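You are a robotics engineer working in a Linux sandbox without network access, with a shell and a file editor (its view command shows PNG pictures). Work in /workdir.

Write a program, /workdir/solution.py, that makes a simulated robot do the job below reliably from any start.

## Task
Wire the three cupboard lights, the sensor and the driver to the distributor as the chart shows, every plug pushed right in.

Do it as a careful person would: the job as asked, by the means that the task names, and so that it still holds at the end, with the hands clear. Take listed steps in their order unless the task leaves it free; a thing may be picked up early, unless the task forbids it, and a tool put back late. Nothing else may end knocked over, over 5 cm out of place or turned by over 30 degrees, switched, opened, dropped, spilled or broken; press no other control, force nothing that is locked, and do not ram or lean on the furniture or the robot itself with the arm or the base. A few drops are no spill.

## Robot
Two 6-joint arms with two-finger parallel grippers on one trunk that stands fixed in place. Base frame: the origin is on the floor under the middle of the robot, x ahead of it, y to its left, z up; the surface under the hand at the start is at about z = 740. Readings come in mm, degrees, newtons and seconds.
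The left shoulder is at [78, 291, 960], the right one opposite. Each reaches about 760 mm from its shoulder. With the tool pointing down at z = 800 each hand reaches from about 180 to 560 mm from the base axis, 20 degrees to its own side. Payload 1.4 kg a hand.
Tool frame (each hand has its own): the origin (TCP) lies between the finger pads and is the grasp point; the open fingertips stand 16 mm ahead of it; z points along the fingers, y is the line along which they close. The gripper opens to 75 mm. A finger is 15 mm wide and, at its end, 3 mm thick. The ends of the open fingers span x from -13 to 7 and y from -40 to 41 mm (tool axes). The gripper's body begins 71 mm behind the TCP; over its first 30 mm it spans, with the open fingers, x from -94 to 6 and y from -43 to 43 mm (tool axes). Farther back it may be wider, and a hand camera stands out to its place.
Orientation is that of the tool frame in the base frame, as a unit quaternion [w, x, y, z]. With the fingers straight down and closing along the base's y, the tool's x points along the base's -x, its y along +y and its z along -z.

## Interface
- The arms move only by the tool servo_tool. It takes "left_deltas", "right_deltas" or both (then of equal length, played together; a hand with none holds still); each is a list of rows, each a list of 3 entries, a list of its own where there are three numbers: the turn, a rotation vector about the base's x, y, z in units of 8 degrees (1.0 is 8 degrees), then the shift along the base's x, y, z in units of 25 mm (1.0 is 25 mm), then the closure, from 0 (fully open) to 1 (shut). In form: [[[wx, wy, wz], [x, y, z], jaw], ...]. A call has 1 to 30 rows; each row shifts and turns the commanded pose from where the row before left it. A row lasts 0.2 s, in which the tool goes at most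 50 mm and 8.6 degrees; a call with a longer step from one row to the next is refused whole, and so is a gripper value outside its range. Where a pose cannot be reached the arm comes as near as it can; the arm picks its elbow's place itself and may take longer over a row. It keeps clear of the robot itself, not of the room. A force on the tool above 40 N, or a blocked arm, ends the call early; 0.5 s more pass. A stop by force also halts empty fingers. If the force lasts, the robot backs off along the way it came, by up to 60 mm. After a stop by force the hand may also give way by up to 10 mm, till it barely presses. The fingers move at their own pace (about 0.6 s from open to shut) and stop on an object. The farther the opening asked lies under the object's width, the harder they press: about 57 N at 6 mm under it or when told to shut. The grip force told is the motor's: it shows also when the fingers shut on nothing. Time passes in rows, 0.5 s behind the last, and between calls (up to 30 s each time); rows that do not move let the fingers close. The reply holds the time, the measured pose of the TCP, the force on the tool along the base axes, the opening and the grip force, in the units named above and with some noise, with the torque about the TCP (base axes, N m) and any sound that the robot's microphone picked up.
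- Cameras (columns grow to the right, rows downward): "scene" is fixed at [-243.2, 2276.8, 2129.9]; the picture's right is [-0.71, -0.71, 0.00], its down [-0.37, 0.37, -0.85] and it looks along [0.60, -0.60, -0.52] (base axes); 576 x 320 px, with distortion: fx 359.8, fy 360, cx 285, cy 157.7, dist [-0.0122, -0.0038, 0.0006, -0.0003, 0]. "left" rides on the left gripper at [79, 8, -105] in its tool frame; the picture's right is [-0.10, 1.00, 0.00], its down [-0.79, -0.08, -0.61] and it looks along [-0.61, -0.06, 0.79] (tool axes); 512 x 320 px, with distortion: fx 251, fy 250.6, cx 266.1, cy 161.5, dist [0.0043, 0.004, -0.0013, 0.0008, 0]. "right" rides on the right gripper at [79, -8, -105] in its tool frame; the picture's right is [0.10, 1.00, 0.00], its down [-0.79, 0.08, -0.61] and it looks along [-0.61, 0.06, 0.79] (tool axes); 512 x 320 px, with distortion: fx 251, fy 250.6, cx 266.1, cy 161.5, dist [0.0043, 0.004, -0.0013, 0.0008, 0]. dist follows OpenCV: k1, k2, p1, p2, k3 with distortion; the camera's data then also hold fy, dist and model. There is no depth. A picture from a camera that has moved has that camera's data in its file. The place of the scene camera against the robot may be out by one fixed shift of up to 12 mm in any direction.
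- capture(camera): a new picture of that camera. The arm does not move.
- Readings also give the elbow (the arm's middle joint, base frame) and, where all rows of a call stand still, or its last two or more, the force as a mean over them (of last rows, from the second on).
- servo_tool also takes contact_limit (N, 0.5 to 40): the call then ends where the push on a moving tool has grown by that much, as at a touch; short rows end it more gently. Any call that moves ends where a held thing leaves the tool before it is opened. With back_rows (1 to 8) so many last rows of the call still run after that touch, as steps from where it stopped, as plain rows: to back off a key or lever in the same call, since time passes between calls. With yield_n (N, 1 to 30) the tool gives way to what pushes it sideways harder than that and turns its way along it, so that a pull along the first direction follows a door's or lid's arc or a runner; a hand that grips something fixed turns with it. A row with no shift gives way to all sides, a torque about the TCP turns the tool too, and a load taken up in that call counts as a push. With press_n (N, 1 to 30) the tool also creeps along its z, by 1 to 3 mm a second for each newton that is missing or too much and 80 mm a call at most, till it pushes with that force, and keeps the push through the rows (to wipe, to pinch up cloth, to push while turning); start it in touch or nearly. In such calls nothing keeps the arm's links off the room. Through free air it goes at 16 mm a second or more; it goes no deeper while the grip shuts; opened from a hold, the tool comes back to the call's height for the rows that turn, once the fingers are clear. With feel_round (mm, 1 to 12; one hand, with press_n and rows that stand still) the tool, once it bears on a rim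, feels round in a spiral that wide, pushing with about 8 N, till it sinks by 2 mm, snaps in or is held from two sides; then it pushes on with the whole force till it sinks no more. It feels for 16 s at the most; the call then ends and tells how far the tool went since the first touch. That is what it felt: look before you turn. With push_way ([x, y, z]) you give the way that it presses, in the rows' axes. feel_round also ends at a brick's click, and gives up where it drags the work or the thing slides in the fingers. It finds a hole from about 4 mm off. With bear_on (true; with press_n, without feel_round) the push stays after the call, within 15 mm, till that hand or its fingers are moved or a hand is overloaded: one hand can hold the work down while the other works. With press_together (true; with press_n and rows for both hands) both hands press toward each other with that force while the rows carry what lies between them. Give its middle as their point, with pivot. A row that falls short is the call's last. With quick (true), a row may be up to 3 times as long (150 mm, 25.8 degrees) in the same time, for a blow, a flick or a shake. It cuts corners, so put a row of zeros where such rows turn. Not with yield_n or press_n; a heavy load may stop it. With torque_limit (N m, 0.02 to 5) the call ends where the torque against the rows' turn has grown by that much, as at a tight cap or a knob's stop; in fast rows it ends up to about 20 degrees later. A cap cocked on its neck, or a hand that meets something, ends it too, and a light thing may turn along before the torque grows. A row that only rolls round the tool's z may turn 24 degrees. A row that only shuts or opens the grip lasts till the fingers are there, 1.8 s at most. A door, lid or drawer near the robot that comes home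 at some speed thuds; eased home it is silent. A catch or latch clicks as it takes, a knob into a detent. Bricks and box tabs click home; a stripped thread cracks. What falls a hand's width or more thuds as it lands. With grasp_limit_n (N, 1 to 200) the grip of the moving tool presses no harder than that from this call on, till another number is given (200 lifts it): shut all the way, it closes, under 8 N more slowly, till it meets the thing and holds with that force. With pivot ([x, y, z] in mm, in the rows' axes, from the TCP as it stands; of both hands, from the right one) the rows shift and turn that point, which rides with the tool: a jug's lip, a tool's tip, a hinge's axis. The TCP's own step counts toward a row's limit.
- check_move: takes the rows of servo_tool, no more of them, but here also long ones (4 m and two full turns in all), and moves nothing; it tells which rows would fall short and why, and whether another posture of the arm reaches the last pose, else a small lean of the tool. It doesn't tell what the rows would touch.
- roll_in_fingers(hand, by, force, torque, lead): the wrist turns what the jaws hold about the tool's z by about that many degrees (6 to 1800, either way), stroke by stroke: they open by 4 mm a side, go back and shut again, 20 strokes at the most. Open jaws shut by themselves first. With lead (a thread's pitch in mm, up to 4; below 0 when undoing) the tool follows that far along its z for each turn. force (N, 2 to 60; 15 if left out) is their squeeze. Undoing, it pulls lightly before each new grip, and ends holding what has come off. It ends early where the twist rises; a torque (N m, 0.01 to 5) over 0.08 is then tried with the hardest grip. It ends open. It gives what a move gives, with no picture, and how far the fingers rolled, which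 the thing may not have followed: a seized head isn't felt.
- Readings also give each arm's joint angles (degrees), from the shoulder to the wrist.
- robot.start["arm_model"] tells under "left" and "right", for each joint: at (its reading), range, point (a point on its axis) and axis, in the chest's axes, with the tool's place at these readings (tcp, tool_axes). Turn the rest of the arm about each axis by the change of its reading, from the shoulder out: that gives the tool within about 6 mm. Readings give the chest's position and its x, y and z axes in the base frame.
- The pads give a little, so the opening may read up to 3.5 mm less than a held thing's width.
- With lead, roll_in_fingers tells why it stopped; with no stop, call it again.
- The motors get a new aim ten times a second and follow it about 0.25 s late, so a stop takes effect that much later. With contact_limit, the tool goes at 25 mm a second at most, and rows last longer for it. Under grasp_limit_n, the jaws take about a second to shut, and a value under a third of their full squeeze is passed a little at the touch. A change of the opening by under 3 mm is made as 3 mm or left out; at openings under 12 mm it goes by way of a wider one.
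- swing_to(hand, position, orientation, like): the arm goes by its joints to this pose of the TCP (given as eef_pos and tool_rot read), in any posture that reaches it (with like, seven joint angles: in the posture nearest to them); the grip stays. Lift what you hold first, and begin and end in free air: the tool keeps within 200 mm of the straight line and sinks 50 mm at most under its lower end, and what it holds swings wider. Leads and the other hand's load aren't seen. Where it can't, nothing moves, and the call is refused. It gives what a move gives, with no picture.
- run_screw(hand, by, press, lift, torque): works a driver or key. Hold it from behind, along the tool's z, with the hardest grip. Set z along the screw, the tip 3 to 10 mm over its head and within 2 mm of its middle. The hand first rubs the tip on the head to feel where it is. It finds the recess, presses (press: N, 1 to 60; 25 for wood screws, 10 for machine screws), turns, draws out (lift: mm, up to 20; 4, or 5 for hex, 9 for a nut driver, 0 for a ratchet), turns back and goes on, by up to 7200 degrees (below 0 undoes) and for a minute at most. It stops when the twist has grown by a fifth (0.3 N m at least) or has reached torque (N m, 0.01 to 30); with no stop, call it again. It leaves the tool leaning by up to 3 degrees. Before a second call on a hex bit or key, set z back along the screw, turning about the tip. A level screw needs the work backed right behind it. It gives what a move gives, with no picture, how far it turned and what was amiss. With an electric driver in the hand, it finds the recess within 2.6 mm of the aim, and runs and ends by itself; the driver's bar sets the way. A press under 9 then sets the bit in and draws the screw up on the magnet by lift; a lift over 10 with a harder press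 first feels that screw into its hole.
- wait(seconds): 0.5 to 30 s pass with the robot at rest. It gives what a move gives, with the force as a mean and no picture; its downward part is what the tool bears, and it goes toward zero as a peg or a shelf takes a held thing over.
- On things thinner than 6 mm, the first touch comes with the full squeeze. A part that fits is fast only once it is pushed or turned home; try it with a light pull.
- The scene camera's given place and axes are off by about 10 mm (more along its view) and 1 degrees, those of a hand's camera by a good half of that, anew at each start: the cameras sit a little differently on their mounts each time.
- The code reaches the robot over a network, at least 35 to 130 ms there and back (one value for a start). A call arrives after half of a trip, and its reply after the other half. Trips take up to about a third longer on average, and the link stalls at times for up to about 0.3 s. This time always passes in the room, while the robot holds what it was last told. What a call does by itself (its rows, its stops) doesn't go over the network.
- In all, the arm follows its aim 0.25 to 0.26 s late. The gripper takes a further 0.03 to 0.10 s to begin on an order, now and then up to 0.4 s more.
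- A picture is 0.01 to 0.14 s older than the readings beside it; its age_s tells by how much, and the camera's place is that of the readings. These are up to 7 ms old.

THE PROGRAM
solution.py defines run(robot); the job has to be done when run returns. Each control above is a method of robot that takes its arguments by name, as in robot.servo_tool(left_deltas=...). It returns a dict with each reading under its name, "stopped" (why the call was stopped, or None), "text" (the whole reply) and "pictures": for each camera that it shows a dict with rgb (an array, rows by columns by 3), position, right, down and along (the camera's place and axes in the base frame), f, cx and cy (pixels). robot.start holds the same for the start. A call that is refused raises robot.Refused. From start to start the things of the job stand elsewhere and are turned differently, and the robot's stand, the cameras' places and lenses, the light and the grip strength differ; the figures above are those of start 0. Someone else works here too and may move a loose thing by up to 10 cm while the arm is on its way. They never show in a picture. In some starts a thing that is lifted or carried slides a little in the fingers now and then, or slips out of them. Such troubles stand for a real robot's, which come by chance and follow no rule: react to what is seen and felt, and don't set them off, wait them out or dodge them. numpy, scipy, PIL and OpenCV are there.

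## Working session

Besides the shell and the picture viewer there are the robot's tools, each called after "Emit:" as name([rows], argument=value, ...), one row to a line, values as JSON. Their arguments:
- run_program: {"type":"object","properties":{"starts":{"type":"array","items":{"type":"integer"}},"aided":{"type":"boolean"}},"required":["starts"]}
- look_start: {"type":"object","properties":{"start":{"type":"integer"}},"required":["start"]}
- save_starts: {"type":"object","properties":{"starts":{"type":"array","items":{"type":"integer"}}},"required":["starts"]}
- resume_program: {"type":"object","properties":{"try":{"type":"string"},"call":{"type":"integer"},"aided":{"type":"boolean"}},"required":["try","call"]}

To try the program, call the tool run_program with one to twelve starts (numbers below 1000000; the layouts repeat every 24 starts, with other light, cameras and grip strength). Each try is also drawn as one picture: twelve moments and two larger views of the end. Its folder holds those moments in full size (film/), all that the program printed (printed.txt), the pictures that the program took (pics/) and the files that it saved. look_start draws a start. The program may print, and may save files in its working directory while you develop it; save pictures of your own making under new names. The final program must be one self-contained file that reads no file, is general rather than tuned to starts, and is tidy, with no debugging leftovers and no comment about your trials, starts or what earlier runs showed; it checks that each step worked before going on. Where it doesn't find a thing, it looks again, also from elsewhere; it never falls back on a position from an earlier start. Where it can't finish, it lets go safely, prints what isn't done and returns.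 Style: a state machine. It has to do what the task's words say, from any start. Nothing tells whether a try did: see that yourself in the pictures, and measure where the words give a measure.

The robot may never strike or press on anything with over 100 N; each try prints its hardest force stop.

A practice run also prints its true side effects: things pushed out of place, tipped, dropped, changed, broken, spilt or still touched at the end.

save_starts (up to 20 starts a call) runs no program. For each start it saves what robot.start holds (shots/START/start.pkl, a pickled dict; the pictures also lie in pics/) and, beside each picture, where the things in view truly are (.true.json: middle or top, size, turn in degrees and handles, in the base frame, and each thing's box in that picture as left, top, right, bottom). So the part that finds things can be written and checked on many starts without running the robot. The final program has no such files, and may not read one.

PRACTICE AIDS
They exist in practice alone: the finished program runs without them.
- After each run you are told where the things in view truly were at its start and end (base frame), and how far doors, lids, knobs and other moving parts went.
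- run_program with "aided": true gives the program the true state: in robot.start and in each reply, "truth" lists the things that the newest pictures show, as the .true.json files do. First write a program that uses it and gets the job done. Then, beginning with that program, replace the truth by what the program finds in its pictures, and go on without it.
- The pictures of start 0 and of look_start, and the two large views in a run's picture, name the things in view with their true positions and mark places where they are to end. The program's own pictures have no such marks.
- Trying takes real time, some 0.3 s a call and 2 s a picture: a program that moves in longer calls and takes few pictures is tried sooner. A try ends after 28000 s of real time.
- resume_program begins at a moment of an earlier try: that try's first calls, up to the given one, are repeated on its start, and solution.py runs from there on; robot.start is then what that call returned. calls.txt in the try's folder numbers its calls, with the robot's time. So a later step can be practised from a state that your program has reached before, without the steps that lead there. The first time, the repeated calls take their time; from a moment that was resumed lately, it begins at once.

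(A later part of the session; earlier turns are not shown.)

```bash
cd /workdir && cat src/h_plans.py src/i_outlines.py src/j_wiring.py
```

```text
# ----------------------------------------------------------------------------------------------------------------
# Plans: how to take a plug, and where to lay it down first if no hand can bring it to its socket as it lies
# ----------------------------------------------------------------------------------------------------------------

OPEN_GAP = 22.0
STOWED, LAID = -45.0, -68.0  # how far ahead a plug may be put down
ARCH = -140.0  # the cable of a seated plug hangs over the table up to here
# Where the fingertips may take a plug: how far along it, how high over the table, how wide open, at what cost.
Hold = collections.namedtuple("Hold", "along height gap cost")
BODY_HOLDS = (Hold(-3.0, 3.0, OPEN_GAP, 0.0), Hold(-7.0, 4.8, OPEN_GAP, 0.6), Hold(2.0, 4.8, OPEN_GAP, 0.8))
CABLE_HOLD = Hold(-35.0, 0.7, 15.0, 4.0)
END_TO_END = Hold(0.0, 4.9, 36.0, 4.5)  # pinches the corners of a plug that lies along the plate
DRAW = 32.0  # how far such a plug is drawn away
CAMERA_BOX = np.array(list(itertools.product((63.0, 95.0), (-26.0, 26.0), (-121.0, -89.0))))


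@functools.lru_cache(maxsize=None)
def hand_points(gap):
    """Points all over the fingers, the gripper's body and the camera, in the tool frame."""
    return np.array([a + part * (b - a) for piece in finger_slices(gap) + [CAMERA_BOX]
                     for a, b in itertools.combinations(piece, 2) for part in (0.0, 0.15, 0.35, 0.65, 1.0)])


def seat(board, colour, left, height=SOCKET_HEIGHT, out=0.0, lean=(0.0, 0.0)):
    """A plug with its pin in line with a socket, so far out of it, and leaning by a pitch and a roll."""
    axes = frame(board.heading, *lean)
    return Plug(colour, board.place(PIN[colour] - out, left, height) - (HALF_LENGTH + PIN[colour]) * axes[:, 0], axes)


class Grip:
    """A way to hold a plug: the pose of an arm's tool in the plug's frame."""

    def __init__(self, arm, tcp, tool, hold):
        self.arm, self.tcp, self.tool, self.hold = arm, tcp, tool, hold

    @classmethod
    def astride(cls, arm, tool, hold, side=0.0):
        """The grip with the fingertips on both sides of a lying plug."""
        tips = np.array([(x, y * hold.gap, FINGERTIP[2]) for x in (FINGER[0][1], FINGER_BACK) for y in (-0.5, 0.5)]) @ tool.T
        return cls(arm, vec(hold.along, side, hold.height - HALF_WIDTH) - vec(tips.mean(0)[:2], tips[:, 2].min()), tool, hold)

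    def closed(self, tcp, tool, plug):
        """The grip that comes of shutting the fingers in this pose, which centre and straighten the plug."""
        ahead = plug.axes[:, 0] @ tool * [1, 0, 1]
        ahead, side = ahead / norm(ahead), vec(0, np.sign(self.tool[1, 1]), 0)
        axes = np.array([ahead, side, np.cross(ahead, side)])
        return Grip(self.arm, axes @ ((tcp - plug.centre) @ tool * [1, 0, 1]), axes, self.hold)

    def tipped(self, pitch, rise=0.0):
        """The same grip on a plug that sits with its nose raised by pitch and its middle by rise."""
        spin = frame(0.0, pitch)
        return Grip(self.arm, (self.tcp - rise * UP) @ spin, spin.T @ self.tool, self.hold)

    def is_holding(self):
        """Whether the fingers stand as far apart as a cable is thick, or a plug across its faces or its edges."""
        gap = self.arm.gap
        return 0.4 < gap < 9.0 if self.hold is CABLE_HOLD else 10.5 < gap < 13.6 or 15.8 < gap < 17.8

    def check(self):
        if not self.is_holding():
            raise Trouble("the plug has slipped out")

    def pose(self, plug):
        return plug.place(*self.tcp), plug.axes @ self.tool

    def point(self, along):
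        """A point on the plug's axis in the tool frame."""
        return (vec(along, 0, 0) - self.tcp) @ self.tool

    def below(self, plug):
        """The plug in the hand as it would lie on the table straight below."""
        tcp, tool = self.arm.true_pose()
        return Plug(plug.colour, vec((tcp + tool @ self.point(0.0))[:2], TABLE + HALF_WIDTH),
                    frame(heading_of(tool @ self.tool[0])), plug.fit, plug.surety)


class Plan:
    """Take a plug with a grip, then lay it down as goal shows or, with no goal, plug it in with this lean."""

    def __init__(self, cost, grip, lean=(0.0, 0.0), goal=None):
        self.cost, self.grip, self.lean, self.goal = cost, grip, lean, goal

    def __bool__(self):
        return bool(self.cost < math.inf)


def cheapest(plans):
    return min(plans, key=lambda plan: plan.cost, default=Plan(math.inf, None))


def distance(points, plug, below=0.0, cable=0.0):
    """How near these points come to a plug with so much of its cable, or to the space that reaches so far below."""
    along, left, up = ((points - plug.centre) @ plug.axes).T
    radius = np.interp(-along - HALF_LENGTH, (2.0, 3.0, TAIL), (HALF_WIDTH, 4.0, 3.0))
    return np.maximum.reduce([along - HALF_LENGTH - 2.0, -along - HALF_LENGTH - TAIL - cable, np.abs(left) - radius,
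                              up - radius, -up - radius - below]).min()


class Planner:
    """Finds plans for one plug among the other plugs, loose and seated. It shuns the holds that have failed."""

    def __init__(self, arms, board, plug, socket, loose, seated, failures, droop):
        self.arms, self.board, self.plug, self.socket = arms, board, plug, socket
        self.loose, self.seated, self.droop = loose, seated, droop
        self.costs = {hold: hold.cost + 2.5 * failures[hold] for hold in (*BODY_HOLDS, CABLE_HOLD, END_TO_END)}

    def entries(self):
        return {hold: list(self.ways_in(hold)) for hold in BODY_HOLDS}

    def strain(self, grip, plug):
        """A cost for holding a plug in this pose; infinite where the arm or the room does not allow it."""
        tcp, tool = grip.pose(plug)
        local = hand_points(round(grip.hold.gap))
        points = tcp + local @ tool.T
        margin = 0.04 * (FINGERTIP[2] - local[:, 2])
        loose, seated = [[other for other in plugs if norm(other.centre - tcp) < 150.0] for plugs in (self.loose, self.seated)]
        if (self.board.clearance(points) < margin).any() or any(distance(points, other, 35.0, 3.0) < 1.5 for other in seated):
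            return math.inf
        crowding = sum(np.interp(distance(points, other), (0.0, 2.0, 5.0), (15.0, 2.5, 0.0)) for other in loose)
        crowding += sum(2.5 * (distance(points, other, 35.0, 20.0) < 1.0) for other in seated)
        return grip.arm.strain(tcp, tool) + crowding

    def way_in(self, grip, pitch=0.0):
        """The best roll with which a grip can push the plug, pitched by so much, into its socket."""
        best = cheapest([])
        for roll in (0, -12, 12, -24, 24):
            if best.cost > 1.2 + abs(roll) / 20.0:
                ends = [seat(self.board, self.plug.colour, self.socket, out=out, lean=(pitch, roll)) for out in (0.0, 35.0)]
                best = cheapest([best, Plan(max(self.strain(grip, end) for end in ends) + abs(roll) / 10.0, grip, (pitch, roll))])
        return best

    def ways_in(self, hold):
        """The grips in which an arm can take the plug to its socket, given that its nose will hang down."""
        for arm, tilt in itertools.product(self.arms, (26, 18, 34, 10)):
            grip = Grip.astride(arm, tool_axes(0.0, tilt), hold)
            plan = self.way_in(grip.tipped(-self.droop, self.droop / 5.0))
            if plan:
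                yield Plan(plan.cost + abs(tilt + self.droop - 31.0) / 20.0, grip, plan.lean)

    def direct(self, plug, holds=BODY_HOLDS):
        """The best plan that takes a plug from this pose straight to the socket."""
        return cheapest(Plan(way.cost + self.costs[hold] + self.strain(way.grip, plug), way.grip, way.lean)
                        for hold in holds for way in self.entries[hold])

    def grips(self):
        """The grips that can lift the plug, whichever way round, as plans without a goal."""
        for hold, arm, spin in itertools.product((*BODY_HOLDS, CABLE_HOLD), self.arms, (0, 180)):
            for tilt, roll in itertools.product((10, -10, 30, 42), (0, -14, 14)):
                grip = Grip.astride(arm, tool_axes(spin, tilt, roll), hold)
                yield Plan(self.costs[hold] + abs(tilt - 10) / 30.0 + abs(roll) / 10.0 + self.strain(grip, self.plug), grip)

    def drawings(self):
        """For a plug that lies by the plate: the plans that pinch it end to end and draw it off sideways."""
        if on_table(self.board.local(self.plug.centre), 25.0):
            return
        for arm, way, tilt in itertools.product(self.arms, (-1.0, 1.0), (40, 30, 48)):
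            grip = Grip.astride(arm, tool_axes(90.0 * way, tilt), END_TO_END, -2.0 * way)
            goal = Plug(self.plug.colour, self.plug.place(0.0, -DRAW * way), self.plug.axes)
            if on_table(self.board.local(goal.centre), 22.0):
                strain = max(self.strain(grip, self.plug), arm.strain(*grip.pose(goal)))
                yield Plan(self.costs[END_TO_END] + abs(tilt - 40) / 20.0 + strain, grip, goal=goal)

    def places(self, scan, anchor, taut, arches, stow):
        """Poses to lay the plug down in, each with a cost for the cable's bend, its pull and what lies there.

        The arches are the sockets of other leads. To stow the plug is to lay it close before its own socket.
        """
        board, plug = self.board, self.plug
        grid = board.plan(0.0, TABLE_LEFT, TABLE + 3.0, (130, 475), 2.0)
        clutter = np.clip(scan.picture(grid)[0].max(2) - 0.25, 0.0, 1.0)
        footprint = np.meshgrid(np.arange(-24.0, 30.0, 3.0), np.arange(-18.0, 19.0, 3.0))
        needed = wrap(board.heading - plug.heading)
        for angle in [0.0, *np.copysign(np.arange(20.0, abs(needed) + 10.0, 15.0), needed)]:
            chord = 110.0 * np.sinc(angle / 360.0)
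            natural = plug.centre - 110.0 * level(plug.heading) + chord * level(plug.heading + angle / 2)
            middle = board.place(STOWED - 1.0, self.socket, plug.centre[2]) if stow else natural
            bend = abs(needed - angle) / 40.0 if stow else abs(angle) / 60.0
            for shift in itertools.product(np.arange(-7, 8) * (10.0 if stow else 20.0), repeat=2):
                goal = Plug(plug.colour, middle + board.axes @ vec(shift, 0.0), frame(plug.heading + angle))
                local = board.local(goal.centre)
                stretch = -math.inf if anchor is None else norm(goal.place(-HALF_LENGTH - TAIL - 25.0) - anchor) + 25.0
                stretch -= CABLE[plug.colour]
                if local[0] < (STOWED if stow else LAID) and on_table(local, 40.0) and not (taut and stretch > -25.0):
                    rows, columns = grid.cell(goal.place(*footprint))
                    covered = (local[0] > ARCH) * sum(max(60.0 - abs(local[1] - left), 0.0) for left in arches) / 8.0
                    yield (norm(shift) / 35.0 + bend + covered + max(stretch, 0.0) / 60.0
                           + 40.0 * lookup(clutter, columns, rows).mean()
                           + 5.0 * any(norm(other.centre - goal.centre) < 40.0 for other in self.loose)), goal

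    def detour(self, plans, places):
        """A plan that lays the plug where it can go on to its socket, or else on the way to such a place."""
        plans = sorted(filter(None, plans), key=lambda plan: plan.cost)
        plans = [plan for arm, way in itertools.product(self.arms, (-1, 1)) for plan in
                 [each for each in plans if each.grip.arm is arm and way * each.grip.tool[1, 1] > 0][:3]]
        closed = [plan.grip.closed(*plan.grip.pose(self.plug), self.plug) for plan in plans]

        def carry(cost, goal):
            return cheapest(Plan(cost + plan.cost + self.strain(grip, goal), plan.grip, goal=goal)
                            for plan, grip in zip(plans, closed))

        best, least = cheapest([]), cheapest(plans).cost
        places = sorted(places, key=lambda place: place[0])
        for cost, goal in places:
            if cost + least >= best.cost - 1.0:
                break
            plan = carry(cost, goal)
            if plan.cost < best.cost:
                spring = math.copysign(5.0 + abs(wrap(goal.heading - self.plug.heading)) / 6.0, wrap(goal.heading - self.board.heading))
                plan.cost += max(self.direct(Plug(goal.colour, goal.centre, frame(goal.heading + angle)), BODY_HOLDS[:1]).cost
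                                 for angle in (0.0, spring))
                best = cheapest([best, plan])
        if best:
            return best
        stage = self.board.place(-110.0, self.socket)
        places = [(0.3 * cost + norm(goal.centre - stage) / 40.0 + abs(wrap(goal.heading - self.board.heading)) / 20.0, goal)
                  for cost, goal in places if norm(goal.centre - self.plug.centre) > 30.0]
        return next(filter(None, (carry(*place) for place in sorted(places, key=lambda place: place[0]))), best)
# ----------------------------------------------------------------------------------------------------------------
# A plug's outline against the table tells how it sits in the fingers, or in its socket
# ----------------------------------------------------------------------------------------------------------------

DROOP = 4.0  # the cable mostly props a lying plug's tail up by about this angle


def paint_of(view, board, colour):
    return np.ascontiguousarray(paints(view, board)[..., COLOURS.index(colour)])


def shade_of(view, board, colour):
    """Like the plug's paint, but a white plug also shows where the fingers' shadow falls on it."""
    paint = paint_of(view, board, colour)
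    return np.maximum(paint, greyness(relief_of(view, board)[0])) if colour == WHITE else paint


def sit_in_hand(views, board, grip, colour):
    """The held plug's pitch and rise against the grip, from views in which only the background differs.

    The camera looks along the plug from behind and above. Points in the plug's upright plane are complex numbers.
    """
    view, paint = views[0], np.min([shade_of(each, board, colour) for each in views], 0)
    axes = view.tool @ grip.tool.T
    plug = Plug(colour, view.tcp - axes @ grip.tcp, axes)
    eye = complex(*((view.eye - plug.centre) @ axes)[::2])
    pitch, rise = [each.ravel() for each in np.meshgrid(np.arange(-32.0, 16.0), np.arange(-5.0, 8.0, 0.25))]
    lefts = np.arange(-4.5, 4.6, 1.0)
    height = np.full(len(lefts), HALF_WIDTH) if view.gap < 15.0 else math.sqrt(2.0) * HALF_WIDTH - np.abs(lefts)
    corners = np.array([along * (HALF_LENGTH - 0.4) + 1j * up * (height - 0.4) for along in (-1, 1) for up in (-1, 1)])
    rays = corners * np.exp(1j * np.radians(pitch))[:, None, None] + 1j * rise[:, None, None] - eye

    def steps(way):
        """The fall of the paint across the upper (1) or the lower (-1) edge, for each pose and each column."""
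        edge = np.take_along_axis(rays, (way * np.angle(-rays / eye)).argmax(1)[:, None], 1)[:, 0]
        inner, outer = [eye + edge * (1.0 + 1j * way * offset / np.abs(edge)) for offset in (-1.0, 1.0)]
        return np.subtract(*[lookup(paint, *view.project(plug.place(p.real, lefts, p.imag))) for p in (inner, outer)])

    fit = steps(1).mean(1) + np.sort(steps(-1), 1)[:, -3:].mean(1)
    best = (fit - 0.03 * (((pitch + DROOP) / 10.0) ** 2 + ((rise + pitch / 5.0 - height.max() + HALF_WIDTH) / 2.5) ** 2)).argmax()
    note("in hand", pitch[best], rise[best], steps(1).mean(1)[best].round(2), fit[best].round(2), view.gap, "|", *grip.tcp, *grip.tool.ravel())  #DBG
    return pitch[best], rise[best]


def sit_in_socket(view, board, colour, socket):
    """How far a plug stands out of its socket by the place of its rear and tail; infinite if it is not there."""
    grid = board.plan(-8.0, socket + 18.0, SOCKET_HEIGHT - 0.5 * HALF_WIDTH, (96, 73), 0.5)
    paint, seen = view.sample(grid.points(), paint_of(view, board, colour))
    behind, aside = np.meshgrid(np.arange(-8.0, 12.0, 0.5), np.arange(-10.0, 10.1, 0.5), indexing="ij")
    shape = np.abs(aside) < np.interp(behind, (-0.1, 0.1, TAIL, TAIL + 0.1), (HALF_WIDTH, 4.0, 2.7, CABLE_RADIUS))
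    fits = cv2.matchTemplate(paint * seen, blur(shape.astype(np.float32), 1.5), cv2.TM_CCOEFF_NORMED).max(1)
    note("in socket", colour, socket, 16.0 + 0.5 * fits.argmax() - 2 * HALF_LENGTH, fits.max().round(2))  #DBG
    return 16.0 + 0.5 * fits.argmax() - 2 * HALF_LENGTH if fits.max() > 0.6 else math.inf
# ----------------------------------------------------------------------------------------------------------------
# The wiring: which plugs belong to one lead, and which socket each of them is to go to
# ----------------------------------------------------------------------------------------------------------------

LEAST_FIT = {WHITE: 0.8, BLACK: 0.55, RED: 0.8}
# One piece of the work: an end, the socket that it goes to, and the same for its lead's other end (None at the driver).
Step = collections.namedtuple("Step", "end socket other other_socket")


class End:
    """One end of a lead: its plug as last seen, or the socket that it sits in."""

    def __init__(self, colour):
        self.colour, self.plug, self.socket, self.step = colour, None, None, None
        self.in_sight, self.snapped, self.droop = False, False, DROOP
        self.handled, self.misses, self.reseats, self.failures = 0, 0, 0, collections.Counter()

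    def see(self, plug):
        """Takes a new sighting of the plug, weighing its direction against the one that was known."""
        if self.plug and norm(self.plug.centre - plug.centre) < 30.0:
            plug.surety += 0.6 * self.plug.surety * (plug.axes[:, 0] @ self.plug.axes[:, 0])
        self.plug, self.in_sight = plug if plug.surety >= 0 else plug.reversed(), True


def pairings(items):
    """All ways to split the items into pairs."""
    if not items:
        yield []
    for k in range(1, len(items)):
        for rest in pairings(items[1:k] + items[k + 1:]):
            yield [(items[0], items[k])] + rest


class Wiring:
    """What is known of the five leads."""

    def __init__(self, board, chart):
        self.board = board
        self.circuits = sorted(((TERMINALS[chart[lamp]], lamp) for lamp in LAMPS), reverse=True)
        self.ends = [End(colour) for colour in [WHITE] * 6 + [BLACK] * 2 + [RED]]
        self.misfit = np.full((6, 6), 0.5 * WORST_MISFIT)

    def loose(self, colour=None):
        return [end for end in self.ends if end.socket is None and colour in (None, end.colour)]

    def seated(self):
        return [end for end in self.ends if end.socket is not None]

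    def unseat(self, end):
        print(f"A {end.colour} plug has come out of its socket.")
        note("OUT", end.socket)  #DBG
        end.plug, end.socket = Plug(end.colour, self.board.place(-60.0, end.socket, TABLE), np.eye(3)), None
        end.snapped = False

    def update(self, scan):
        """Recognises the loose plugs in a new scan and follows the white cables between them."""
        for colour in COLOURS:
            found = [plug for plug in scan.plugs(colour) if plug.fit > LEAST_FIT[colour]]
            tails = {end: scan.tail(seat(self.board, colour, end.socket)) for end in self.ends
                     if end.colour == colour and end.socket is not None}
            if len(found) > len(self.loose(colour)) and min(tails.values(), default=0.0) < 0.0:
                self.unseat(min(tails, key=tails.get))
            ends = self.loose(colour)
            note("scan", colour, len(ends), [(self.board.local(p.centre)[:2].round().tolist(), round(p.heading), round(float(p.fit), 1), round(float(p.surety), 1)) for p in found[:len(ends) + 1]])  #DBG
            found = found[:len(ends)]
            moved = [[math.sqrt(norm(end.plug.centre - plug.centre) + 0.5 * min(abs(wrap(end.plug.heading - plug.heading)), 60.0))
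                      if end.plug else 9.0 for plug in found] for end in ends]
            for end in ends:
                end.in_sight = False
            for row, column in zip(*optimize.linear_sum_assignment(np.reshape(moved, (len(ends), len(found))))):
                ends[row].see(found[column])
        seen = [k for k, end in enumerate(self.ends[:6]) if end.socket is None and end.in_sight]
        if len(seen) > 1:
            misfits = scan.misfits([self.ends[k].plug for k in seen])
            traced = misfits.min(1) < 0.6 * WORST_MISFIT
            self.misfit[np.ix_(seen, seen)] += 0.5 * (traced | traced[:, None]) * (misfits - self.misfit[np.ix_(seen, seen)])

    def where(self, end):
        """Where an end is, as (ahead, left)."""
        if end.socket is not None:
            return vec(0.0, end.socket)
        return self.board.local(end.plug.centre)[:2] if end.plug else vec(TABLE_FRONT, 0.0)

    def share_out(self, leads, circuits):
        """Gives each circuit a lead, as a step for each of its ends; empty if the seated ends do not allow it.

        The leads that lie nearer to the board get the earlier circuits, so that none ends under those wired before it.
        """
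        options = []
        for order, flips in itertools.product(itertools.permutations(leads), itertools.product((1, -1), repeat=len(leads))):
            shares = [[Step(lead[::flip][k], circuit[k], lead[::flip][1 - k], circuit[1 - k]) for k in (0, 1)]
                      for lead, flip, circuit in zip(order, flips, circuits)]
            if all(step.end.socket in (None, step.socket) for share in shares for step in share):
                options.append((sum(rank * self.where(step.end)[0] + (self.where(step.end)[1] - step.socket) ** 2 / 5000.0
                                    for rank, share in enumerate(shares) for step in share), shares))
        return min(options, key=lambda option: option[0], default=(math.inf, []))[1]

    def steps(self):
        """The steps that are left, in their order, and by how much the white plugs' pairing beats the next best.

        The lights' terminals go first, from the left, and then the lights, from the right: so no lead has to be
        carried over one that lies on it. The sensor follows, and the driver is last.
        """
        options = []
        for pairs in pairings(list(range(6))):
            shares = self.share_out([[self.ends[k] for k in pair] for pair in pairs], self.circuits)
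            if shares:
                options.append((sum(self.misfit[pair] for pair in pairs), shares))
        (cost, lights), (next_cost, _), *_ = sorted(options + [(math.inf, [])], key=lambda option: option[0])
        terminals, lamps = zip(*lights)
        steps = [*terminals, *sorted(lamps, key=lambda step: step.socket),
                 *self.share_out([self.ends[6:8]], [(TERMINALS["S"], SENSOR)])[0],
                 Step(self.ends[8], TERMINALS["IN"], None, DRIVER)]
        return [step for step in steps if step.end.socket is None], next_cost - cost

    def is_in_the_way(self, step, first):
        """Whether a step's plug would be covered or shut out from its socket by the cable of the first step."""
        ahead, left = self.where(step.end)
        if step.end in (first.end, first.other) or not step.end.in_sight or step.end.handled > 1:
            return False
        if step.end.colour == WHITE:
            return ahead > ARCH and abs(left - first.socket) < 40.0
        enclosed = (step.socket - first.socket) * (step.socket - first.other_socket) < 0
        return enclosed and (left - first.socket) * np.sign(step.socket - first.socket) < 35.0
```

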